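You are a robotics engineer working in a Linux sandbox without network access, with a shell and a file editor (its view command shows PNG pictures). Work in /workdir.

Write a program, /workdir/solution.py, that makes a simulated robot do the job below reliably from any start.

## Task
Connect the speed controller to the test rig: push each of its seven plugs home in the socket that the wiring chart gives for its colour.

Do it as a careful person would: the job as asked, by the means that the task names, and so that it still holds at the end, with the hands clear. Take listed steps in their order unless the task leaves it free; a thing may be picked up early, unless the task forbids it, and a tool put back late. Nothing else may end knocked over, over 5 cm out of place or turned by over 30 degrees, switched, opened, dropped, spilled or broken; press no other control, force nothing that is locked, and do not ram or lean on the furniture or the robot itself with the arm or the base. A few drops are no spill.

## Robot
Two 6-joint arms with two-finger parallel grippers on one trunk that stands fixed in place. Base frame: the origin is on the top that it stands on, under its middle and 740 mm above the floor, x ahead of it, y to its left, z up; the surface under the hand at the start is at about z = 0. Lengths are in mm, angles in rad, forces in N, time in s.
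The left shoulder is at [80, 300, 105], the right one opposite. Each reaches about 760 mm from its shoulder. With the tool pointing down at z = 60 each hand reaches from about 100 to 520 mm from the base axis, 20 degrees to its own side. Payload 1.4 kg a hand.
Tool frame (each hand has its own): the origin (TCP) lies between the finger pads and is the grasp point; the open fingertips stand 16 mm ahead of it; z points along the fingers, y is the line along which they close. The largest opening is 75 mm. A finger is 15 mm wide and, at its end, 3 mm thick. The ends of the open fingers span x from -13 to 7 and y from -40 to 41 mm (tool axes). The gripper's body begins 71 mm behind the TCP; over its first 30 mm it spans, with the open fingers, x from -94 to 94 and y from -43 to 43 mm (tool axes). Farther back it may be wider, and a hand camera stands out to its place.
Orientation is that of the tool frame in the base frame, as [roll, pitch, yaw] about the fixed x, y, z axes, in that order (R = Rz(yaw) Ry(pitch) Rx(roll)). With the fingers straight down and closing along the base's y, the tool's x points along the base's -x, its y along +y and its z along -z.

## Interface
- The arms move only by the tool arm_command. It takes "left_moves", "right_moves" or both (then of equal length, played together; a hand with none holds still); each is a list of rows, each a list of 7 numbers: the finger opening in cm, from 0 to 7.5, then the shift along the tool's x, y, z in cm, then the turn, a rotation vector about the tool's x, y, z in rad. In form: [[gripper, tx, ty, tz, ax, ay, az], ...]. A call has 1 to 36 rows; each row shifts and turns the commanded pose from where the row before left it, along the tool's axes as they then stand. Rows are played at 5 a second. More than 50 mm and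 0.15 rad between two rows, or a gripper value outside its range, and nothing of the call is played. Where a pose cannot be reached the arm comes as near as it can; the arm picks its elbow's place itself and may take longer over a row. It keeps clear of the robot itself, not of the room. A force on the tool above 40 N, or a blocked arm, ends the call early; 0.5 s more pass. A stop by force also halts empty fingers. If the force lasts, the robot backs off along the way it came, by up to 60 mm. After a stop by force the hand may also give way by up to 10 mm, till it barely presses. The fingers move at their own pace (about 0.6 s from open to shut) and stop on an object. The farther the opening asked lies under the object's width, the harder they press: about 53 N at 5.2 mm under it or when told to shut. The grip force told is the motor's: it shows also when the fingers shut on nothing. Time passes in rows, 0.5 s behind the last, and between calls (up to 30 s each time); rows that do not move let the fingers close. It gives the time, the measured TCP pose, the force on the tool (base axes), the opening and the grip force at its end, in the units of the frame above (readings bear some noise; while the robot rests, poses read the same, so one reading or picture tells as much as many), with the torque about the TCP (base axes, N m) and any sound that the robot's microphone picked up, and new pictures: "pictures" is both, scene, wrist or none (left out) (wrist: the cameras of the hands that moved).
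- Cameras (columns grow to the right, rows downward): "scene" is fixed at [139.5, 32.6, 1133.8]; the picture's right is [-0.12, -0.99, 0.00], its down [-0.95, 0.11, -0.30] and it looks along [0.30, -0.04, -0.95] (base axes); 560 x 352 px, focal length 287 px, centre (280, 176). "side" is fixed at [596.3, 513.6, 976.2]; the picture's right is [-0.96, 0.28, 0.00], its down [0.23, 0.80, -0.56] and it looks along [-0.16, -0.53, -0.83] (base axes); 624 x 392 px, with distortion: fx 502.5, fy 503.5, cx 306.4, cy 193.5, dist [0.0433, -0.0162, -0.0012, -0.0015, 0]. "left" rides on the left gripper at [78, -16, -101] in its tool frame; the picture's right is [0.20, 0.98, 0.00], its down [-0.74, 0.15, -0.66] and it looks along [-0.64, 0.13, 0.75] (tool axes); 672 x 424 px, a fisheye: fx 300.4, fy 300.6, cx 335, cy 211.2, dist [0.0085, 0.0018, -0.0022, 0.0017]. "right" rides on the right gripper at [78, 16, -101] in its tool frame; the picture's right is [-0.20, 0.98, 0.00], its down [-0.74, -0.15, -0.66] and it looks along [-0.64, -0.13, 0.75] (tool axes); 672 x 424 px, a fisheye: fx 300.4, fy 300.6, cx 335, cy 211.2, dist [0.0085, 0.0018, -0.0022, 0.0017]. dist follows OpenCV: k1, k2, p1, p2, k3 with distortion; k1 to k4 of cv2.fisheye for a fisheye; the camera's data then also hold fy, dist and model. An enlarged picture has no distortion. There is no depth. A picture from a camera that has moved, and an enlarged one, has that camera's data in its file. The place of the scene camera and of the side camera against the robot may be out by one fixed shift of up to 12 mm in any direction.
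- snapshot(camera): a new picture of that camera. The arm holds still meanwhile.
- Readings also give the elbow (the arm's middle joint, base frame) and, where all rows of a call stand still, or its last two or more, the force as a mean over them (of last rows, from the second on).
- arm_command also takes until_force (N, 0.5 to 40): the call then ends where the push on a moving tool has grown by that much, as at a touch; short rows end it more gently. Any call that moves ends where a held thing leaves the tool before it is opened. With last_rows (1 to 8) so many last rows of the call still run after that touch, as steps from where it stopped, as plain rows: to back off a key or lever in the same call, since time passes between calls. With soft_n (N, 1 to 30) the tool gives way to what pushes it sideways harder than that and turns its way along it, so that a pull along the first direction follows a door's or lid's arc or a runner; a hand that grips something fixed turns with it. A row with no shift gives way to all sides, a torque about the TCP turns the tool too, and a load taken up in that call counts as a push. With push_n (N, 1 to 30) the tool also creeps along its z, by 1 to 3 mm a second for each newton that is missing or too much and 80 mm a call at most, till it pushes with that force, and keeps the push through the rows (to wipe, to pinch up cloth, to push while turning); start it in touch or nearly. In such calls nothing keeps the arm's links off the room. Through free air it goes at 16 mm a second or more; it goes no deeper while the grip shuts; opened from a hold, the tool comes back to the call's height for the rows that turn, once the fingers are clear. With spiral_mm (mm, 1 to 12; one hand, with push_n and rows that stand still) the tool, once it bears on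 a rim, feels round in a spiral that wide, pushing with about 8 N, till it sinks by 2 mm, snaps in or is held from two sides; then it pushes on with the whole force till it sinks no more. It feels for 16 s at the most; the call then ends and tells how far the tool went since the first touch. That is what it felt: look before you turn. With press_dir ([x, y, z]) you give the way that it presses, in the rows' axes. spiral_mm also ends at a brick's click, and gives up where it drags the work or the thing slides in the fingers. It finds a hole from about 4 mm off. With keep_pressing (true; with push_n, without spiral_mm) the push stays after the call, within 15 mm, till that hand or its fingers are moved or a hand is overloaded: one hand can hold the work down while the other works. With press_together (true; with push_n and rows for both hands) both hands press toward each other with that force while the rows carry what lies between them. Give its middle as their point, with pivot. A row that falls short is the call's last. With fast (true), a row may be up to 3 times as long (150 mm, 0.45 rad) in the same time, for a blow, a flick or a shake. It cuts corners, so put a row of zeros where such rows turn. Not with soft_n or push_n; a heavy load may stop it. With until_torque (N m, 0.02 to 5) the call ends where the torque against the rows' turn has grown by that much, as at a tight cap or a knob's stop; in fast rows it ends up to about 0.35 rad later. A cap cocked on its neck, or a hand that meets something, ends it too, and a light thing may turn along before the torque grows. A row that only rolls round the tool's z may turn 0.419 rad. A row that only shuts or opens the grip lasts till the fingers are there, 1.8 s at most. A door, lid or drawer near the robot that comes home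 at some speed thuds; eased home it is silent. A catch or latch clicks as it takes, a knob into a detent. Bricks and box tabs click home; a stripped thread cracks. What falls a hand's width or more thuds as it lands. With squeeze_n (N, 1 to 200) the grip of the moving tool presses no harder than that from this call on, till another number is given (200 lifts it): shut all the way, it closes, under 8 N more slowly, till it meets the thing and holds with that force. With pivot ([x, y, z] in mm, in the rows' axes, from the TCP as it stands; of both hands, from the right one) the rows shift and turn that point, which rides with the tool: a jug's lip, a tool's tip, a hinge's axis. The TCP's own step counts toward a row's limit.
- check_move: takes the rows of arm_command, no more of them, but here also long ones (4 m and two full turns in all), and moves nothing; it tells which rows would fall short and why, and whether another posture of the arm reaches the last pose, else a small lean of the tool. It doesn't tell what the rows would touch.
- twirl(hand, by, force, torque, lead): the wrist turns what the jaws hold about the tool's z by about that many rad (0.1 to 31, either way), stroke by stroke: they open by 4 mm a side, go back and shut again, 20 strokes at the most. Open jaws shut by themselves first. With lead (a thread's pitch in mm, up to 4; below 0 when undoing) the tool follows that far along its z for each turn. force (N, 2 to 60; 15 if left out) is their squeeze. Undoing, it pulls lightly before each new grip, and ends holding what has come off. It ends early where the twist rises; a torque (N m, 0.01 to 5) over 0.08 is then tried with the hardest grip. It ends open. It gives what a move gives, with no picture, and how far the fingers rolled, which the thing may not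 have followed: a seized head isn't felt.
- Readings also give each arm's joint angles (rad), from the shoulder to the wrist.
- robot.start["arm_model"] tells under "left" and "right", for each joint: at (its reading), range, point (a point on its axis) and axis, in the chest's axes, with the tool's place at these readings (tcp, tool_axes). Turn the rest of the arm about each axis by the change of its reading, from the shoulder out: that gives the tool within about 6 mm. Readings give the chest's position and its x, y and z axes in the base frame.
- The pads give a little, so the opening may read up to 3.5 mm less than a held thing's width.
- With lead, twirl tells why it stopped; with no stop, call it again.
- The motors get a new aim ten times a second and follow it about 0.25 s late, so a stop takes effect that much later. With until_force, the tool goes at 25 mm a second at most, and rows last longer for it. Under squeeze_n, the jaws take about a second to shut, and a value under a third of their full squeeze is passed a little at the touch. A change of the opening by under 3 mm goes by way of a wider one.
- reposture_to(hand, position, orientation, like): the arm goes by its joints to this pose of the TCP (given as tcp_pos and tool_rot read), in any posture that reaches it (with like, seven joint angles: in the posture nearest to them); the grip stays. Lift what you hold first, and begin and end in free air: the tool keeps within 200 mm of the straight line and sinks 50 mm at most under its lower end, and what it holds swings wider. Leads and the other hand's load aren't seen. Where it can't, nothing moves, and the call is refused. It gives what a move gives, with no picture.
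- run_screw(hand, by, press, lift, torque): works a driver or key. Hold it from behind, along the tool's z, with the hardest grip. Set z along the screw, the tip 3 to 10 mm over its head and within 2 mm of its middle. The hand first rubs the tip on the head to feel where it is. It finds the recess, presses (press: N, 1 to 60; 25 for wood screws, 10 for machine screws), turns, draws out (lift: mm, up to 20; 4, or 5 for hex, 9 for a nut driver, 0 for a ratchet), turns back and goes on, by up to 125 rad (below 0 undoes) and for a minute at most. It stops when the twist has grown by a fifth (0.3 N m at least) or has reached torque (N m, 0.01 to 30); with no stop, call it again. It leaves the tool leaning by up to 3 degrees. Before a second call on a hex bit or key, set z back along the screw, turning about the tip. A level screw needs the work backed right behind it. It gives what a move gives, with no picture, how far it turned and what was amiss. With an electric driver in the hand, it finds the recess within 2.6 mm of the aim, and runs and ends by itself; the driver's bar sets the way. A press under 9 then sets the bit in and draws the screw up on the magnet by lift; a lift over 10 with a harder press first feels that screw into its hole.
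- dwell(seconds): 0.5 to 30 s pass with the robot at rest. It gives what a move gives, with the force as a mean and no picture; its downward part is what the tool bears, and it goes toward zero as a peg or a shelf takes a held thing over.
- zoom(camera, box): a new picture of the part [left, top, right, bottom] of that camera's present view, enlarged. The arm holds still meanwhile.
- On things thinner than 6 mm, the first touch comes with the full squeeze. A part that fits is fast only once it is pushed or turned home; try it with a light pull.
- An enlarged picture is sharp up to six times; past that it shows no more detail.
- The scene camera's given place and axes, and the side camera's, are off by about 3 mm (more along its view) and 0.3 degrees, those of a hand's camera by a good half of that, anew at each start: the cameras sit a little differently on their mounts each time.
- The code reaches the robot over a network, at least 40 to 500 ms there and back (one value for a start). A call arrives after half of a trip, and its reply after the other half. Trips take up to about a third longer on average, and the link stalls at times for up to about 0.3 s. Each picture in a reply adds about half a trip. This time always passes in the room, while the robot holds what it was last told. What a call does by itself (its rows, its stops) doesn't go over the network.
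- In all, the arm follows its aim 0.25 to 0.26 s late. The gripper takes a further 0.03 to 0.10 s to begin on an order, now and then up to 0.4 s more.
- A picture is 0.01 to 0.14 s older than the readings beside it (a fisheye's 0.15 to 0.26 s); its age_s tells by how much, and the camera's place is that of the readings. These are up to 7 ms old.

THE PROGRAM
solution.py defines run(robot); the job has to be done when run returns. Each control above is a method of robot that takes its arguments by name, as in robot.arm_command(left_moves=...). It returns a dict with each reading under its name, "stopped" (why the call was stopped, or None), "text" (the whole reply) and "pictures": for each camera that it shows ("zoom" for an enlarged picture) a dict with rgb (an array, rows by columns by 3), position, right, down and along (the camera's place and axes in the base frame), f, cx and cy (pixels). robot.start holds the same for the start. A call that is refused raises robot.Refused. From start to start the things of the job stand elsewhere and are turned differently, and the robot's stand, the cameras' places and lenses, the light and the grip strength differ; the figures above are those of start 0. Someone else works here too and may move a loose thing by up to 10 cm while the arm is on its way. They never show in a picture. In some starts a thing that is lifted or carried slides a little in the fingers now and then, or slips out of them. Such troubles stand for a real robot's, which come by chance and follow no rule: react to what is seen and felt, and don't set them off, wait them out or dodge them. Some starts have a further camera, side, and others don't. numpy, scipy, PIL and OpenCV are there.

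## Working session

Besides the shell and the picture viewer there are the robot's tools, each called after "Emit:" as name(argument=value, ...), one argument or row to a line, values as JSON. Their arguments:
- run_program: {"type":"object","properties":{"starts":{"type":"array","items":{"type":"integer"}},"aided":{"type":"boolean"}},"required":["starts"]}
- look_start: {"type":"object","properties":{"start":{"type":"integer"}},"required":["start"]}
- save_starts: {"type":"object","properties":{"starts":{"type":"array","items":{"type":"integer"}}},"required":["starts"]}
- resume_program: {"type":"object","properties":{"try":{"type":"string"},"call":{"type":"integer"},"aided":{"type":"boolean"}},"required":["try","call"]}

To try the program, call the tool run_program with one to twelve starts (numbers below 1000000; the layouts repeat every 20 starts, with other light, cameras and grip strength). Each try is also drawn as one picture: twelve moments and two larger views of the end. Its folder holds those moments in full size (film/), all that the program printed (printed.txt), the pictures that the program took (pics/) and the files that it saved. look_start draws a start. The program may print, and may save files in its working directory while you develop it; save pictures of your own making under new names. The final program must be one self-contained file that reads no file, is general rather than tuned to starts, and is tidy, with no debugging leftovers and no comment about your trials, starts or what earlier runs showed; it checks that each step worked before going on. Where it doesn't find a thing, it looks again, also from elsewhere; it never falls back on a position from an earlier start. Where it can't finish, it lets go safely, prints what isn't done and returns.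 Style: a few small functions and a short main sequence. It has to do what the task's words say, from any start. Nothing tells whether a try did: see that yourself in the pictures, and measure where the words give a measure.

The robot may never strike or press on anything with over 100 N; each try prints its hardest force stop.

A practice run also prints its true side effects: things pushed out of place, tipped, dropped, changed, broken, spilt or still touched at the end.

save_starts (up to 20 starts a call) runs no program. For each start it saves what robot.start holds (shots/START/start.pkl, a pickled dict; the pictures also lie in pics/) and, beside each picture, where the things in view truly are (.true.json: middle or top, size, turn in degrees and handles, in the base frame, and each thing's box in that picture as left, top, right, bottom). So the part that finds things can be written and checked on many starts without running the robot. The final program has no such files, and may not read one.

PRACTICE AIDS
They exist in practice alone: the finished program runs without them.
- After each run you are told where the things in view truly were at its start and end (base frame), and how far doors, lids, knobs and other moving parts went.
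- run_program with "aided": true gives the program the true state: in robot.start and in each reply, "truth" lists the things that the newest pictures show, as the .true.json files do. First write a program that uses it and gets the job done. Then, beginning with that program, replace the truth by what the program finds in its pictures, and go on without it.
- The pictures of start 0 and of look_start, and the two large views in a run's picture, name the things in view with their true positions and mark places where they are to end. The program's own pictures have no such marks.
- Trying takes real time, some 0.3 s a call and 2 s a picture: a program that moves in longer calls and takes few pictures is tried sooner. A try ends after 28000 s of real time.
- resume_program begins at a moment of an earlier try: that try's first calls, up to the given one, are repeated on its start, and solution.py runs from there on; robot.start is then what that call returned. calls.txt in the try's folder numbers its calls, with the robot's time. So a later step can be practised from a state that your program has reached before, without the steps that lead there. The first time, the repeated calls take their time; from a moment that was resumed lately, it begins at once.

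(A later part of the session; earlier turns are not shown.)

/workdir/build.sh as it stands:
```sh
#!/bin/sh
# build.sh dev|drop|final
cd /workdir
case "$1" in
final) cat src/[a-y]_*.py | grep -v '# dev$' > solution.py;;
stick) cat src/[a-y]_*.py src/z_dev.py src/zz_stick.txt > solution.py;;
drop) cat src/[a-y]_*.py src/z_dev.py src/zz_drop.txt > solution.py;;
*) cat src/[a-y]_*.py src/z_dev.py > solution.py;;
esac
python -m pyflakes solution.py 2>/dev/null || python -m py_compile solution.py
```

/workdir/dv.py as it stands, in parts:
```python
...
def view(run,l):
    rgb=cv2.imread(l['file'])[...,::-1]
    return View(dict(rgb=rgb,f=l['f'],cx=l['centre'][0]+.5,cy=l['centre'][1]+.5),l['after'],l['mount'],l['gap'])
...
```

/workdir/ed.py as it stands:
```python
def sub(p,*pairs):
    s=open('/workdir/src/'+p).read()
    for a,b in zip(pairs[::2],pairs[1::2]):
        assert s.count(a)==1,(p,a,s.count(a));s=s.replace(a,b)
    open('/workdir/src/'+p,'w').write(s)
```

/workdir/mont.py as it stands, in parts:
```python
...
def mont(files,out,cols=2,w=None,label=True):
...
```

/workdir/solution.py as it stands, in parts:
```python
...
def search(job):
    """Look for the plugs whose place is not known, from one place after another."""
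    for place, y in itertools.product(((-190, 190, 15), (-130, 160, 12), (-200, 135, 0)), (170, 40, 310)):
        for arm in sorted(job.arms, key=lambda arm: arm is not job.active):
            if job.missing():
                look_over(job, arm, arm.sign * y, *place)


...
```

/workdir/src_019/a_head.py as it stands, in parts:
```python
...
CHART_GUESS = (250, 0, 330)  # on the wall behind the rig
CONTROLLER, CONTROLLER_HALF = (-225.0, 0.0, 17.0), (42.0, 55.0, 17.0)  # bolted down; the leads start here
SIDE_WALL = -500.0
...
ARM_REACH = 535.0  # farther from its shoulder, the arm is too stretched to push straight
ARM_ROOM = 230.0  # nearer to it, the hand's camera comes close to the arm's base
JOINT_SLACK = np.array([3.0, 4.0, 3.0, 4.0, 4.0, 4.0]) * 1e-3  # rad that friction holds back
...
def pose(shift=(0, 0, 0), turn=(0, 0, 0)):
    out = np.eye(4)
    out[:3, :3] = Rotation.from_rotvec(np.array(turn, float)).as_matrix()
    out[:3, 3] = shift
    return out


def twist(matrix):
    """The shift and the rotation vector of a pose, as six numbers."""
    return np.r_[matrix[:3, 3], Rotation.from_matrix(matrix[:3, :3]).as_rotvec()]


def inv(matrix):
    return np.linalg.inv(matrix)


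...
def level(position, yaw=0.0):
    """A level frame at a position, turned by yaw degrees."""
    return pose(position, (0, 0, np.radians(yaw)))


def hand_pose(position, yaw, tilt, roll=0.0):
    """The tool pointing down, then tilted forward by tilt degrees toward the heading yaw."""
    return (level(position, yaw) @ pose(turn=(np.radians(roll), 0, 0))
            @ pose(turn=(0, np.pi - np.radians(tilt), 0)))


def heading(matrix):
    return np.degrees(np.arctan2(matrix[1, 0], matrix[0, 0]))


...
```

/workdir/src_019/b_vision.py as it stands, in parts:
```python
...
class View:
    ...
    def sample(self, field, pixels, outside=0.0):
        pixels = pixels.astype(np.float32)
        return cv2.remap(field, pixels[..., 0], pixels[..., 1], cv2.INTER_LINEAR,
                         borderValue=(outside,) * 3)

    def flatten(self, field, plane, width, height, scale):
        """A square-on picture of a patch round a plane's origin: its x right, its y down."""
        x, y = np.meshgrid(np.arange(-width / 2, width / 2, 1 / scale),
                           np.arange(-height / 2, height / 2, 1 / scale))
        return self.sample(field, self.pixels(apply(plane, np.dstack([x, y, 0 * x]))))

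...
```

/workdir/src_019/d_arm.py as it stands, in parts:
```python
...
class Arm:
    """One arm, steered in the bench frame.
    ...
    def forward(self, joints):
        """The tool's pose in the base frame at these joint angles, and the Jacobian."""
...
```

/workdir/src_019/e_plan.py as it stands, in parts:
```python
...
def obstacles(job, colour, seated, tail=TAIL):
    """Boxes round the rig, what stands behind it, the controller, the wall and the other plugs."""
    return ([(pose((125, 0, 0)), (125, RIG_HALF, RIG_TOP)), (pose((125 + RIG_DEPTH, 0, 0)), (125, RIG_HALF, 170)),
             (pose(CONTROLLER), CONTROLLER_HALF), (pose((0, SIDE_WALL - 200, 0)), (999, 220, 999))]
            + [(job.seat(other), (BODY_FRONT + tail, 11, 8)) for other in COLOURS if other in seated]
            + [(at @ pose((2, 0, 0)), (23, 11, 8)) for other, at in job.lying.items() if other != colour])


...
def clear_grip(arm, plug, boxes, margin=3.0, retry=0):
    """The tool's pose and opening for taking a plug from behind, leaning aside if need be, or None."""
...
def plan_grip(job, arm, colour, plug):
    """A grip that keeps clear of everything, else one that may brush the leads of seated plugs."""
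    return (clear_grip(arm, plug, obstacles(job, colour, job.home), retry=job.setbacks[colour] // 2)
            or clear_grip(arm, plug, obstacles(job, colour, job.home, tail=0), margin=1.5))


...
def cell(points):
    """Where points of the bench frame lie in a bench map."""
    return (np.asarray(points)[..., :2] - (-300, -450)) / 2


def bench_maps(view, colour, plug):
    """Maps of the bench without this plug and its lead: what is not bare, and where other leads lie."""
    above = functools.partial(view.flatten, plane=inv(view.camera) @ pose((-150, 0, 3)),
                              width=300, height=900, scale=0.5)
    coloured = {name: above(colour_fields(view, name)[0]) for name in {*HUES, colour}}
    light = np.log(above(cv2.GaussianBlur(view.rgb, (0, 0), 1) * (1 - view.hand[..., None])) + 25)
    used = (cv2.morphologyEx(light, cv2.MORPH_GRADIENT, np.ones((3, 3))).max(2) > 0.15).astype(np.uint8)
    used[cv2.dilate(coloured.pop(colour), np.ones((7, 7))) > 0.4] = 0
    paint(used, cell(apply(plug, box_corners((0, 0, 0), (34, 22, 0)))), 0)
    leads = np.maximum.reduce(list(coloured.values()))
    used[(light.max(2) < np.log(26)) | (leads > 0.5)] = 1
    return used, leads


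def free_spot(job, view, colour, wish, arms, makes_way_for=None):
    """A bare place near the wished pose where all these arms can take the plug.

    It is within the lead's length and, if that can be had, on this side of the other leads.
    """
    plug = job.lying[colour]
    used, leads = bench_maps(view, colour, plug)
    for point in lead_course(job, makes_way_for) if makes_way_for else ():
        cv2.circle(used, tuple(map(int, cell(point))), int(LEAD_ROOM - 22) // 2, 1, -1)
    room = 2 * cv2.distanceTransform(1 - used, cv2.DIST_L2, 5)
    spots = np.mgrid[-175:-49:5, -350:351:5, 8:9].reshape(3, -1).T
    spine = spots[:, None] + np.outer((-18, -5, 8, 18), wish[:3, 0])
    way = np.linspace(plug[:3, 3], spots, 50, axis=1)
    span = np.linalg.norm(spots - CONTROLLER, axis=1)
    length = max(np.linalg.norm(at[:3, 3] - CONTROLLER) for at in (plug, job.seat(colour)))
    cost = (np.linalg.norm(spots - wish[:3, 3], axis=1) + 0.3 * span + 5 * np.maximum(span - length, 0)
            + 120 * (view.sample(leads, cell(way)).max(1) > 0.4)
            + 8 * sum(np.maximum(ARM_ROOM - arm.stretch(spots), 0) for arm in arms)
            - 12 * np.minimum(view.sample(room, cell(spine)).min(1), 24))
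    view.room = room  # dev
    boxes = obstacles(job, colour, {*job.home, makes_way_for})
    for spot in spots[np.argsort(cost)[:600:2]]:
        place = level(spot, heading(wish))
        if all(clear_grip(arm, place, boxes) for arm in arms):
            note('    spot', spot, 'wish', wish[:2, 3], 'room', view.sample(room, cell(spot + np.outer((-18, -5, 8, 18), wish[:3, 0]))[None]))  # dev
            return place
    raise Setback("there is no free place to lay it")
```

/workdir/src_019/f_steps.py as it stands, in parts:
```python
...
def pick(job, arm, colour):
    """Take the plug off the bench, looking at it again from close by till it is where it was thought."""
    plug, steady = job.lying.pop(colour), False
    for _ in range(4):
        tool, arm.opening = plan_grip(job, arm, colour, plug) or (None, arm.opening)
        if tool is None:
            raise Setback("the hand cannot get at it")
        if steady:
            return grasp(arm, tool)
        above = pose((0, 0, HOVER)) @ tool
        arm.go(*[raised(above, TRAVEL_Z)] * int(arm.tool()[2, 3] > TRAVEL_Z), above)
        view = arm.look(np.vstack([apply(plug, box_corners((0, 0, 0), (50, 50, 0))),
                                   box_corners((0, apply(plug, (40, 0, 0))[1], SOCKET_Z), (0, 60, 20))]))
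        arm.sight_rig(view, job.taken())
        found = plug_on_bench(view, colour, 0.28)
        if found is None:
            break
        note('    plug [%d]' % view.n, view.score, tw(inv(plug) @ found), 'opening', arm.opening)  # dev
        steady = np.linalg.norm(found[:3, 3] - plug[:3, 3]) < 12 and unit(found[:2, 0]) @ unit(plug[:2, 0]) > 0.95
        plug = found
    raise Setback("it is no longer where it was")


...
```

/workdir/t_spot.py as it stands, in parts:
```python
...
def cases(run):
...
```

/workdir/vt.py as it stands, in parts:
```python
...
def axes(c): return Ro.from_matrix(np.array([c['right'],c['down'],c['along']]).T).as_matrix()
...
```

```bash
cd /workdir && python - <<'E'
from ed import sub
sub('a_head.py','(-225.0, 0.0, 17.0), (42.0, 55.0, 17.0)','(-230.0, 0.0, 17.0), (40.0, 55.0, 17.0)')
sub('e_plan.py','''    """Maps of the bench without this plug and its lead: what is not bare, and where other leads lie."""''',
'''    """Maps of the bench without this plug and its lead: what is not bare, and where each other lead lies."""''',
'''    leads = np.maximum.reduce(list(coloured.values()))
    used[(light.max(2) < np.log(26)) | (leads > 0.5)] = 1
    return used, leads
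''','''    used[(light.max(2) < np.log(26)) | (sum(coloured.values()) > 0.5)] = 1
    return used, coloured
''',
'''    It is within the lead's length and, if that can be had, on this side of the other leads.
''','''    It is within the lead's length and, if that can be had, on this side of the other leads,
    with its own lead not across the one that is to be lifted next.
''',
'''    way = np.linspace(plug[:3, 3], spots, 50, axis=1)
''','''    way = np.linspace(plug[:3, 3], spots, 50, axis=1)
    tail = np.linspace(spots, spots - 100 * wish[:3, 0], 50, axis=1)
''',
'''            + 120 * (view.sample(leads, cell(way)).max(1) > 0.4)
''','''            + 120 * (view.sample(sum(leads.values()), cell(way)).max(1) > 0.4)
            + 200 * (view.sample(leads.get(makes_way_for, 0 * room), cell(tail)).max(1) > 0.4)
''')
E
cat ed.py; python t_spot.py yellow 019 016
```

```text
def sub(p,*pairs):
    s=open('/workdir/src/'+p).read()
    for a,b in zip(pairs[::2],pairs[1::2]):
        assert s.count(a)==1,(p,a,s.count(a));s=s.replace(a,b)
    open('/workdir/src/'+p,'w').write(s)
016_start52 yellow [ -60. -222.] old [-50.0, -180.0] new [-160. -245.]
016_start53 yellow [ -71. -243.] old [-175.0, -255.0] new [-175. -255.]
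016_start55 yellow [ -79. -247.] old [-165.0, -240.0] new [-165. -240.]
016_start56 yellow [-109. -239.] old [-120.0, -175.0] new [-175. -265.]
016_start57 yellow [ -72. -219.] old [-150.0, -240.0] new [-150. -240.]
016_start58 yellow [ -49. -211.] old [-125.0, -250.0] new [-130. -250.]
016_start59 yellow [ -62. -251.] old [-130.0, -280.0] new [-130. -280.]
016_start62 yellow [ -66. -250.] old [-120.0, -265.0] new [-120. -265.]
016_start65 yellow [ -70. -247.] old [-50.0, -195.0] new [ -85. -250.]
016_start66 yellow [ -86. -230.] old [-175.0, -225.0] new [-175. -225.]
016_start69 yellow [ -65. -198.] old [-150.0, -245.0] new [-145. -250.]
019_start105 yellow [ -70. -248.] old [-50.0, -190.0] new [ -75. -250.]
019_start70 yellow [ -90. -233.] old [-155.0, -260.0] new [-150. -260.]
019_start71 yellow [-121. -243.] old [-55.0, -180.0] new [ -50. -105.]
019_start73 yellow [ -71. -243.] old [-115.0, -260.0] new [-125. -260.]
019_start77 yellow [ -72. -219.] old [-150.0, -245.0] new [-150. -245.]
019_start78 yellow [ -48. -211.] old [-125.0, -250.0] new [-130. -250.]
019_start82 yellow [ -67. -250.] old [-160.0, -265.0] new [-160. -265.]
019_start85 yellow [ -70. -248.] old [-150.0, -175.0] new [ -85. -250.]
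019_start86 yellow [ -85. -231.] old [-165.0, -235.0] new [-165. -235.]
019_start89 yellow [ -64. -198.] old [-155.0, -245.0] new [-145. -250.]
```

View /workdir/v/a.png

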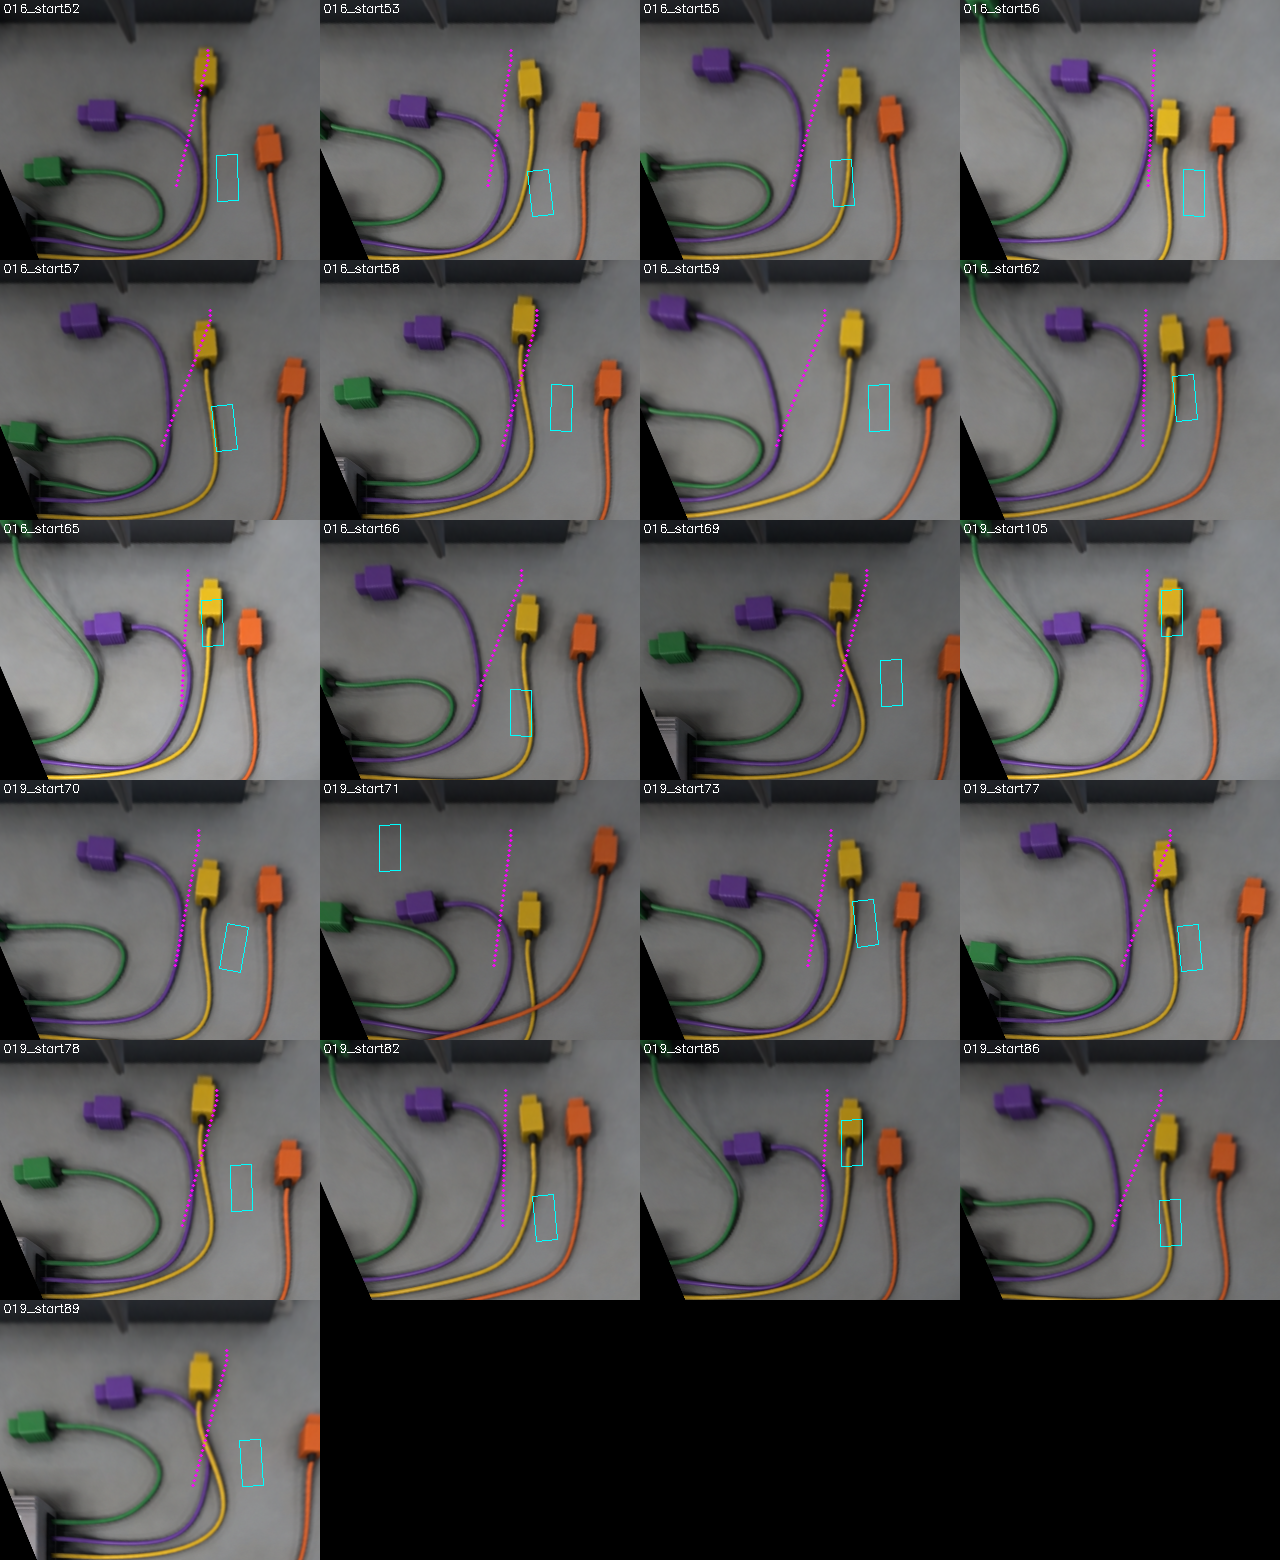

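```bash
cd /workdir && awk '/== purple subject yellow/{f=1} f' runs/017_start65/notes.txt | grep -v "rig \[\|see \[.*\(white\|orange\|purple\)\|press" | cut -c1-220 | head -50; echo ......; awk '/== purple subject yellow/{f=1} f' runs/014_start45/notes.txt | grep -v "rig \[\|see \[.*\(white\|orange\|purple\)\|press" | cut -c1-220 | head -30; echo ....;  awk '/== purple subject yellow/{f=1} f' runs/013_start25/notes.txt | grep -v "rig \[\|see \[.*\(white\|orange\|purple\)\|press" | cut -c1-220 | head -30
```

```text
== purple subject yellow right blockers ['yellow']
    see [140] yellow 0.7 [ -70.1 -247.4    8.     0.1    1.1]
    spot [-150 -260    8] wish [ -70.7 -247.2] room [[22.1 21.7 19.9 19.3]]
    plug [142] 0.73 [-0.3  0.5  0.   0.   0.6 -2.4] opening 29
    closed 19.9 [-1.3 -0.  -0.4 -0.1 -0.1 -0.2]
    carried [-0.9 -0.2  0.1] gap 19.9
    see [150] yellow 0.62 [-149.2 -260.1    8.1    0.1    1.3]
== purple subject purple right blockers []
    see [152] yellow 0.75 [-149.  -261.7    8.1    0.     1.5]
    plug [154] 0.79 [ 0.9  0.8  0.   0.3  0.6 -0.5] opening 36
    closed 20.1 [-0.   0.7 -0.9 -0.1 -0.  -0.3]
    carried [-0.1  0.  -0.3] gap 20.1
    in hand [158] 0.82/0.82 [ 1.  -0.1 -0.2  1.1] gap 20.1
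    in hand [161] 0.80/0.82 [ 1.  -0.1 -0.2  0.9] gap 20.1
    tip [-14.1   0.1  -0.2] 2
  *[168] 284s  heard: snap
== yellow subject yellow right blockers []
    see [176] yellow 0.63 [-149.1 -260.1    8.1    0.1    1.8]
    plug [178] 0.59 [ 0.6 -0.4 -0.2  0.1  0.3 -1.2] opening 36
  *[178] 302s  right hand out of reach, approached as far as the arm can: row 2 (row 2: the arm would meet the robot's body; short by 7.0 mm and 0.0 rad)
  *[179] 302s  right hand out of reach, approached as far as the arm can: row 1 (row 1: the arm would meet the robot's body; short by 16.0 mm and 0.0 rad)
  *[180] 303s  right hand out of reach, approached as far as the arm can: row 1 (row 1: the arm would meet the robot's body; short by 16.0 mm and 0.0 rad)
  *[181] 304s  right hand out of reach, approached as far as the arm can: row 1 (row 1: the arm would meet the robot's body; short by 15.0 mm and 0.0 rad)
    closed 0.0 [-17.1   1.9 -27.9  -0.1  -0.4  -0.2]
!! yellow the fingers did not close on the plug alone
    see [187] yellow 0.56 [-148.8 -260.4    8.     0.1    3.2]
== yellow subject yellow right blockers []
    see [189] yellow 0.59 [-148.8 -260.1    8.     0.1    2.8]
  *[189] 320s  right hand out of reach, approached as far as the arm can: row 6 (row 6: the arm would meet the robot's body; short by 9.0 mm and 0.0 rad)
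    plug [191] 0.61 [ 0.2 -0.4 -0.2 -0.1  0.1 -3.1] opening 36
  *[191] 322s  right hand out of reach, approached as far as the arm can: row 1 (row 1: the arm would meet the robot's body; short by 7.0 mm and 0.017 rad)
  *[192] 323s  right hand out of reach, approached as far as the arm can: row 1 (row 1: the arm would meet the robot's body; short by 26.0 mm and 0.017 rad)
  *[193] 324s  right hand out of reach, approached as far as the arm can: row 1 (row 1: the arm would meet the robot's body; short by 26.0 mm and 0.017 rad)
  *[194] 324s  right hand out of reach, approached as far as the arm can: row 1 (row 1: the arm would meet the robot's body; short by 26.0 mm and 0.017 rad)
    closed 0.0 [-26.4  -0.4 -45.4  -1.5  -0.4  -2.6]
!! yellow the fingers did not close on the plug alone
    see [200] yellow 0.64 [-149.1 -260.6    8.1    0.1    1.6]
== yellow subject yellow right blockers []
    see [202] yellow 0.65 [-149.3 -260.6    8.1    0.1    1.5]
    plug [204] 0.53 [ 1.   0.1 -0.1  0.1  0.2 -0.9] opening 36
  *[204] 342s  right hand out of reach, approached as far as the arm can: row 1 (row 1: the arm would meet the robot's body; short by 4.0 mm and 0.0 rad)
  *[205] 343s  right hand out of reach, approached as far as the arm can: row 1 (row 1: the arm would meet the robot's body; short by 19.0 mm and 0.0 rad)
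  *[206] 344s  right hand out of reach, approached as far as the arm can: row 1 (row 1: the arm would meet the robot's body; short by 20.0 mm and 0.0 rad)
  *[207] 344s  right hand out of reach, approached as far as the arm can: row 1 (row 1: the arm would meet the robot's body; short by 19.0 mm and 0.0 rad)
    closed 0.1 [-20.1  -0.3 -35.6  -0.4  -0.2  -0. ]
!! yellow the fingers did not close on the plug alone
    see [213] yellow 0.55 [-148.8 -260.5    8.     0.1    3.5]
== white subject white left blockers []
    plug [218] 0.99 [ 0.9  0.4 -0.1 -0.3 -0.2 -0.1] opening 36
    closed 20.2 [ 0.7 -0.5 -0.5 -0.3  0.1 -0. ]
......
== purple subject yellow right blockers ['yellow']
    see [123] yellow 0.65 [ -70.  -247.7    8.     0.1    0.9]
    spot [-175 -260    8] wish [ -70.4 -247.8] room [[26.3 24.7 22.1 21.7]]
    plug [125] 0.65 [-0.1  0.6  0.   0.3  0.5 -1. ] opening 29
    closed 20.1 [ 0.9  0.  -0.2  0.1  0.  -0.3]
  *[129] 284s  right hand out of reach, approached as far as the arm can: row 17 (row 17: the arm would meet the robot's body; short by 7.0 mm and 0.0 rad)
    carried [0.4 0.5 0.7] gap 20.0
  *[130] 286s  right hand out of reach, approached as far as the arm can: row 2 (row 2: the arm would meet the robot's body; short by 3.0 mm and 0.0 rad)
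    see [135] yellow 0.7 [-167.2 -268.9    8.     0.1   -0.9]
== purple subject purple right blockers []
    see [137] yellow 0.72 [-167.5 -269.6    8.1    0.     0.4]
    plug [139] 0.74 [1.6 0.7 0.  0.3 0.5 0.1] opening 36
    closed 20.0 [ 0.9  0.   0.6  0.  -0.1 -0.2]
    carried [-0.9 -0.2 -0.1] gap 20.1
    in hand [144] 0.82/0.83 [ 0.3 -0.3  1.6  0.6] gap 20.1
    in hand [148] 0.81/0.74 [-0.1 -0.2  1.8  0.8] gap 20.1
    tip [-15.1   0.6  -1.3] 4
  *[157] 339s  heard: snap
== yellow subject yellow right blockers []
    see [165] yellow 0.65 [-167.1 -268.5    8.1    0.1   -1.5]
    plug [167] 0.77 [ 0.3 -0.2  0.7  0.2  0.4 -1.3] opening 36
    closed 20.0 [-2.4  2.4 -2.2 -0.5 -0.6  0.3]
    carried [ 0.7 -0.2  0.8] gap 20.0
    in hand [174] 1.14/0.75 [-0.9 -0.3 -2.2  0.1] gap 20.0
    in hand [178] 1.15/0.95 [-1.5 -0.2 -1.9  0.1] gap 20.0
    tip [-13.5   0.7   0.2] 3
  *[186] 395s  heard: snap
== orange subject orange right blockers []
    plug [196] 0.76 [ 0.6 -1.   0.2  0.2  0.6 -0.1] opening 36
    closed 20.2 [-0.6 -0.3 -0.4 -0.   0.  -0.2]
....
== purple subject yellow right blockers ['yellow']
    see [120] yellow 0.57 [ -70.  -247.9    8.     0.1    1.3]
    spot [ -75 -340    8] wish [ -70.2 -247.6] room [[29.7 31.9 34.3 38.4]]
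    plug [122] 0.71 [ 0.   0.8  0.   0.2  0.5 -1.8] opening 29
    closed 20.3 [-0.6  0.7  0.6 -0.2 -0.1 -0. ]
  *[127] 266s stopped in row 19 (right hand): the force on the tool changed by as much as was asked; the commanded pose now lies on the row's line, as far along as the tool got 
!! yellow the right arm was stopped: stopped in row 19 (right hand): the force on the tool changed by as much as was asked; the commanded pose now lies on the row's line, as far along as the tool got
    see [132] yellow 0.51 [ -96.1 -320.7    8.     0.    -4.7]
== purple subject purple right blockers []
    see [134] yellow 0.59 [ -96.4 -320.9    8.     0.    -2. ]
    plug [136] 0.71 [ 2.1  0.8 -0.1  0.2  0.6 -0.3] opening 36
    closed 19.9 [ 0.5  1.9  0.5 -0.4 -0.2  0.2]
    carried [ 0.9 -0.2  0.1] gap 19.9
    in hand [140] 0.82/0.76 [ 0.1 -0.4  1.5  0.7] gap 19.9
    in hand [144] 0.83/0.93 [-0.7 -0.3  1.8  1.1] gap 19.9
    tip [-13.7  -0.2  -0.3] 2
  *[150] 315s  heard: snap
== yellow subject yellow right blockers []
!! yellow it is no longer where it was
    see [165] yellow 0.55 [ -97.  -319.6    8.1    0.    -4.4]
== yellow subject yellow right blockers []
!! yellow it is no longer where it was
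    see [175] yellow 0.59 [ -96.4 -320.1    8.    -0.    -1.4]
== white subject white left blockers []
    plug [180] 1.08 [ 0.7  0.2 -0.2 -0.2 -0.3  0.1] opening 36
    closed 19.8 [ 0.5 -0.3 -0.4 -0.2 -0.3 -0.3]
    carried [1.  0.3 0.9] gap 19.9
    in hand [184] 1.07/0.72 [0.5 0.1 1.  1. ] gap 19.9
    in hand [188] 1.08/0.87 [-0.1  0.   1.1  1.1] gap 19.9
    tip [-13.   -0.2   0.8] 4
```

```bash
cd /workdir && cat > t_spot2.py <<'E'
from t_spot import *
ims=[]
for run in sys.argv[1:]:
  for job,main,subj,side,v,old in cases(run):
    if subj!='yellow': continue
    arm=job.arms[1];used,leads=bench_maps(v,subj,job.lying[subj])
    free_spot(job,v,subj,job.lying[subj],[arm],main)
    im=np.clip(v.flatten(v.rgb,inv(v.camera)@pose((-150,0,3)),300,900,.5)*1.3,0,255).astype('u1').copy()
    im2=im.copy();im2[v.room==0]=(255,0,0);im2[v.room>=24,1]=200
    boxes=obstacles(job,subj,{*job.home,main})
    for x in range(-175,-49,10):
        for y in range(-300,-150,10):
            ok=clear_grip(arm,level((x,y,8),heading(job.lying[subj])),boxes)
            c=cell((x,y)).astype(int);im[c[1],c[0]]=(0,255,0) if ok else (255,0,0)
    ims+=[bgr(cv2.resize(i[20:220],None,fx=3,fy=3,interpolation=0)) for i in (im,im2)]
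mont.mont(ims,'v/a.png',4)
E
python t_spot2.py 019_start71 019_start105
```

```text
(no output)
```

View /workdir/v/a.png

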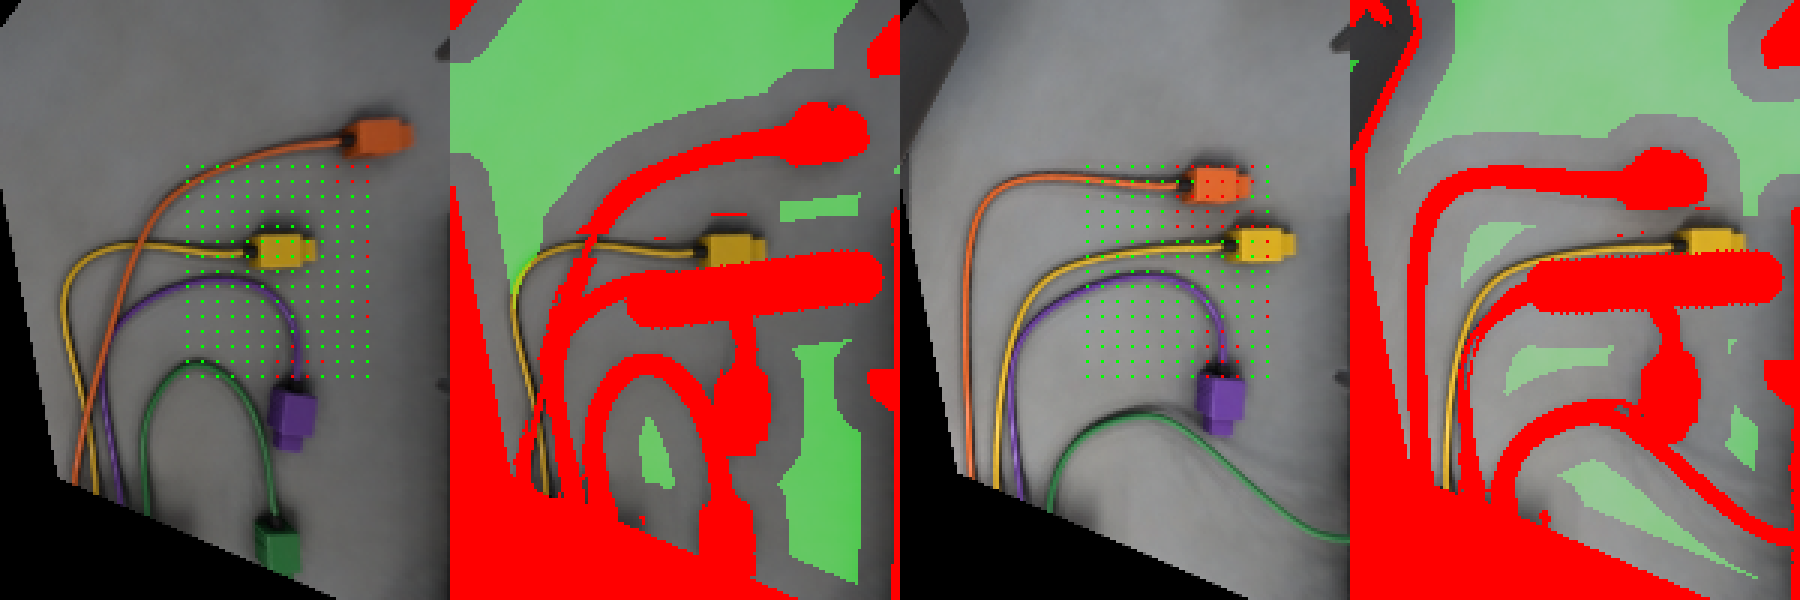

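```bash
cd /workdir && python - <<'E'
from ed import sub
sub('a_head.py','ARM_ROOM = 230.0','ARM_ROOM = 210.0')
sub('e_plan.py','np.ones((7, 7))) > 0.4] = 0','np.ones((11, 11))) > 0.4] = 0','(34, 22, 0)','(36, 32, 0)',
'Maps of the bench without this plug and its lead: what is not bare','Maps of the bench without this plug, its lead and their shadows: what is not bare',
', and where each other lead lies."""',', and the other leads."""')
E
python t_spot.py red 019 016 | cut -c1-90; python t_spot.py orange 019 | cut -c1-90; python t_spot.py yellow 019 016 014
```

```text
016_start52 red [-109.  123.] old [-110.0, 60.0] new [-110.   60.]
016_start53 red [-99. 138.] old [-55.0, 85.0] new [-55.  85.]
016_start54 red [-78. 132.] old [-60.0, 80.0] new [-60.  80.]
016_start55 red [-108.  149.] old [-70.0, 80.0] new [-70.  80.]
016_start56 red [-91. 135.] old [-85.0, 55.0] new [-85.  70.]
016_start57 red [-34. 134.] old [-50.0, 85.0] new [-50.  85.]
016_start58 red [-35. 120.] old [-55.0, 80.0] new [-55.  80.]
016_start59 red [-76. 138.] old [-50.0, 90.0] new [-65.  90.]
016_start59 red [-48.  91.] old [-120.0, 90.0] new [-125.  -80.]
016_start62 red [-80. 120.] old [-85.0, 85.0] new [-85.  85.]
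016_start65 red [-95. 137.] old [-75.0, 85.0] new [-90.  85.]
016_start66 red [-38. 111.] old [-60.0, 80.0] new [-50.  85.]
016_start66 red [-57.  78.] old [-120.0, 90.0] new [-120.  -85.]
016_start69 red [-34. 121.] old [-55.0, 85.0] new [-50.  85.]
019_start105 red [-95. 137.] old [-75.0, 85.0] new [-90.  85.]
019_start70 red [-98. 143.] old [-65.0, 85.0] new [-65.  85.]
019_start72 red [-109.  123.] old [-110.0, 60.0] new [-110.   60.]
019_start73 red [-99. 138.] old [-55.0, 85.0] new [-55.  85.]
019_start74 red [-79. 132.] old [-60.0, 80.0] new [-60.  80.]
019_start77 red [-35. 134.] old [-50.0, 85.0] new [-50.  85.]
019_start78 red [-35. 120.] old [-50.0, 80.0] new [-50.  80.]
019_start82 red [-80. 120.] old [-85.0, 85.0] new [-85.  85.]
019_start85 red [-96. 137.] old [-90.0, 85.0] new [-90.  85.]
019_start86 red [-37. 111.] old [-60.0, 85.0] new [-50.  85.]
019_start89 red [-34. 121.] old [-55.0, 85.0] new [-50.  85.]
019_start70 orange [ -97. -295.] old [-110.0, 20.0] new [-110.   20.]
019_start73 orange [-113. -299.] old [-115.0, -10.0] new [-115.  -10.]
019_start74 orange [ -77. -294.] old [-115.0, -5.0] new [-115.   -5.]
019_start78 orange [-110. -295.] old [-115.0, 15.0] new [-115.   15.]
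019_start82 orange [ -70. -296.] old [-115.0, -25.0] new [-115.  -25.]
019_start86 orange [-104. -285.] old [-110.0, 10.0] new [-110.   10.]
014_start40 yellow [-122. -232.] old [-160.0, -235.0] new [-145. -240.]
014_start41 yellow [-116. -223.] old [-175.0, -255.0] new [-150. -250.]
014_start42 yellow [ -67. -250.] old [-155.0, -265.0] new [-110. -265.]
014_start43 yellow [ -88. -238.] old [-175.0, -245.0] new [-120. -255.]
014_start44 yellow [ -75. -234.] old [-170.0, -250.0] new [-160. -255.]
014_start45 yellow [ -70. -248.] old [-175.0, -260.0] new [-130. -255.]
014_start46 yellow [ -85. -230.] old [-135.0, -240.0] new [-125. -245.]
014_start47 yellow [ -51. -220.] old [-175.0, -240.0] new [-175. -240.]
014_start48 yellow [ -53. -210.] old [-130.0, -250.0] new [-120. -250.]
014_start50 yellow [ -90. -234.] old [-165.0, -255.0] new [-140. -250.]
014_start51 yellow [-121. -244.] old [-160.0, -250.0] new [-150. -255.]
016_start52 yellow [ -60. -222.] old [-50.0, -180.0] new [-160. -245.]
016_start53 yellow [ -71. -243.] old [-175.0, -255.0] new [-125. -260.]
016_start55 yellow [ -79. -247.] old [-165.0, -240.0] new [-145. -250.]
016_start56 yellow [-109. -239.] old [-120.0, -175.0] new [-170. -260.]
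016_start57 yellow [ -72. -219.] old [-150.0, -240.0] new [-130. -245.]
016_start58 yellow [ -49. -211.] old [-125.0, -250.0] new [-130. -250.]
016_start59 yellow [ -62. -251.] old [-130.0, -280.0] new [ -85. -265.]
016_start62 yellow [ -66. -250.] old [-120.0, -265.0] new [-110. -265.]
016_start65 yellow [ -70. -247.] old [-50.0, -195.0] new [-125. -255.]
016_start66 yellow [ -86. -230.] old [-175.0, -225.0] new [-125. -245.]
016_start69 yellow [ -65. -198.] old [-150.0, -245.0] new [-145. -250.]
019_start105 yellow [ -70. -248.] old [-50.0, -190.0] new [-125. -255.]
019_start70 yellow [ -90. -233.] old [-155.0, -260.0] new [-140. -250.]
019_start71 yellow [-121. -243.] old [-55.0, -180.0] new [-150. -255.]
019_start73 yellow [ -71. -243.] old [-115.0, -260.0] new [-125. -260.]
019_start77 yellow [ -72. -219.] old [-150.0, -245.0] new [-130. -245.]
019_start78 yellow [ -48. -211.] old [-125.0, -250.0] new [-130. -250.]
019_start82 yellow [ -67. -250.] old [-160.0, -265.0] new [-110. -265.]
019_start85 yellow [ -70. -248.] old [-150.0, -175.0] new [-130. -255.]
019_start86 yellow [ -85. -231.] old [-165.0, -235.0] new [-125. -245.]
019_start89 yellow [ -64. -198.] old [-155.0, -245.0] new [-145. -250.]
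```

```bash
cd /workdir && cat src/a_head.py src/b_vision.py src/c_plugs.py src/c_read.py src/d_arm.py | grep -v '# dev$' > solution.py && cat >> solution.py <<'E'

def run(robot):
    import pickle
    out=[]
    for side in ('right','left'):
        arm=Arm(robot,side)
        start=arm.forward(arm.joints)[0]
        for dy,yaw,tilt,roll,z in [(65,0,30,0,20),(65,0,35,0,20),(65,0,25,0,20),(65,0,30,10,20),(65,0,30,-10,20),(65,8,30,0,20),(65,-8,30,0,20),(65,0,30,0,65),(0,0,30,0,20),(120,0,30,0,20),(-50,0,30,0,20),(120,30,30,0,20),(65,0,38,0,20),(65,0,5,0,150)][:14 if side=='right' else 3]:
            poses=[start,hand_pose((330,(300-dy)*arm.sign,z+80),-yaw*arm.sign,tilt,roll)]+[hand_pose((x,(300-dy)*arm.sign,z),-yaw*arm.sign,tilt,roll) for x in range(330,165,-5)]
            rows=[[7.5,*map(float,twist(inv(a)@b)/[10,10,10,1,1,1])] for a,b in zip(poses,poses[1:])]
            t=robot.check_move(**{side+'_moves':rows})['text']
            m=re.search(r'row (\d+): ([^;]*)',t)
            if not out: print(t[:400])
            if m:
                P=poses[int(m[1])];cam=(P@arm.mount)[:3,3]
                print(side,dy,yaw,tilt,roll,z,'x',P[0,3].round(),'cam',(cam-arm.axes[0][0]).round(),'r %.0f'%np.hypot(*(cam-arm.axes[0][0])[:2]),'tcp r %.0f'%np.hypot(*(P[:2,3]-arm.axes[0][0][:2])),m[2][-20:])
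            else: print(side,dy,yaw,tilt,roll,z,t[:100])
            out.append(t)
E
```

```text
(no output)
```

Emit:
run_program(
  starts=[5],
)

```text
start 5: the program ran to its end; ended at 2 s after 17 calls; force stops 0; side effects: none; picture: runs/020_start5/film.png
truly, at the start (base frame, mm): green loom lead middle [225.0, -83.0, 4.0]; green loom plug middle [257.0, 11.0, 8.0], turned -4.0 degrees; purple loom lead middle [212.0, -151.0, 4.0]; purple loom plug middle [297.0, -123.0, 8.0], turned 4.0 degrees; yellow loom lead middle [192.0, -160.0, 4.0]; yellow loom plug middle [325.0, -227.0, 8.0], turned -91.0 degrees; orange loom lead middle [161.0, -190.0, 4.0]; orange loom plug middle [296.0, -265.0, 8.0], turned -89.0 degrees; blue loom lead middle [209.0, 153.0, 4.0]; blue loom plug middle [247.0, 85.0, 8.0], turned 175.0 degrees; red loom lead middle [210.0, 197.0, 4.0]; red loom plug middle [293.0, 151.0, 8.0], turned 174.0 degrees; white loom lead middle [186.0, 231.0, 4.0]; white loom plug middle [332.0, 326.0, 8.0], turned -91.0 degrees; scrap tray middle [235.0, 480.0, 13.0], turned -93.0 degrees; motor leaflet middle [489.0, 700.0, 133.0], turned -90.0 degrees
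truly, at the end (base frame, mm): green loom lead middle [225.0, -83.0, 4.0]; green loom plug middle [257.0, 11.0, 8.0], turned -4.0 degrees; purple loom lead middle [212.0, -151.0, 4.0]; purple loom plug middle [297.0, -123.0, 8.0], turned 4.0 degrees; yellow loom lead middle [192.0, -160.0, 4.0]; yellow loom plug middle [325.0, -227.0, 8.0], turned -91.0 degrees; orange loom lead middle [161.0, -190.0, 4.0]; orange loom plug middle [296.0, -265.0, 8.0], turned -89.0 degrees; blue loom lead middle [209.0, 153.0, 4.0]; blue loom plug middle [247.0, 85.0, 8.0], turned 175.0 degrees; red loom lead middle [210.0, 197.0, 4.0]; red loom plug middle [293.0, 151.0, 8.0], turned 174.0 degrees; white loom lead middle [186.0, 231.0, 4.0]; white loom plug middle [332.0, 326.0, 8.0], turned -91.0 degrees; scrap tray middle [235.0, 480.0, 13.0], turned -93.0 degrees; motor leaflet middle [489.0, 700.0, 133.0], turned -90.0 degrees
right hand would fall short: row 23, 24, 25, 26, 27, 28, 29, 30, 31, 32, 33, 34 (row 23: the arm would meet the robot's body; short by 4.0 mm and 0.0 rad; no clear posture reaches the last pose from here; it does with the tool turned by [-0.157, 0.192, -0.087] rad about the base axes)
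right 65 0 30 0 20 x 225.0 cam [48. 81.  5.] r 94 tcp r 177 eet the robot's body
right 65 0 35 0 20 x 245.0 cam [64. 81. -5.] r 103 tcp r 196 eet the robot's body
right 65 0 25 0 20 every row is in reach
right 65 0 30 10 20 x 220.0 cam [43. 72.  7.] r 84 tcp r 173 eet the robot's body
right 65 0 30 -10 20 x 230.0 cam [53. 89.  2.] r 104 tcp r 182 eet the robot's body
right 65 8 30 0 20 x 230.0 cam [52. 65.  5.] r 83 tcp r 182 eet the robot's body
right 65 -8 30 0 20 x 215.0 cam [41. 97.  5.] r 106 tcp r 168 eet the robot's body
right 65 0 30 0 65 every row is in reach
right 0 0 30 0 20 x 260.0 cam [83. 16.  5.] r 84 tcp r 200 eet the robot's body
right 120 0 30 0 20 every row is in reach
right -50 0 30 0 20 x 250.0 cam [ 73. -34.   5.] r 80 tcp r 197 eet the robot's body
right 120 30 30 0 20 x 210.0 cam [41. 75.  5.] r 86 tcp r 192 eet the robot's body
right 65 0 38 0 20 x 250.0 cam [ 67.  81. -12.] r 105 tcp r 201 eet the robot's body
right 65 0 5 0 150 x 330.0 cam [185.  81. 260.] r 202 tcp r 278  is at the shoulder)
left 65 0 30 0 20 x 225.0 cam [ 48. -82.   4.] r 95 tcp r 177 eet the robot's body
left 65 0 35 0 20 x 245.0 cam [ 64. -82.  -6.] r 104 tcp r 196 eet the robot's body
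left 65 0 25 0 20 every row is in reach
```

```bash
cd /workdir && python - <<'E'
from ed import sub
sub('f_steps.py','''    for _ in range(4):
        tool, arm.opening = plan_grip''','''    for _ in range(4):
        if not plan_grip(job, arm, colour, plug):  # it may have been seen the wrong way round
            plug, steady = level(plug[:3, 3], heading(plug) + 180), False
        tool, arm.opening = plan_grip''')
E
./build.sh dev
```

```text
(no output)
```

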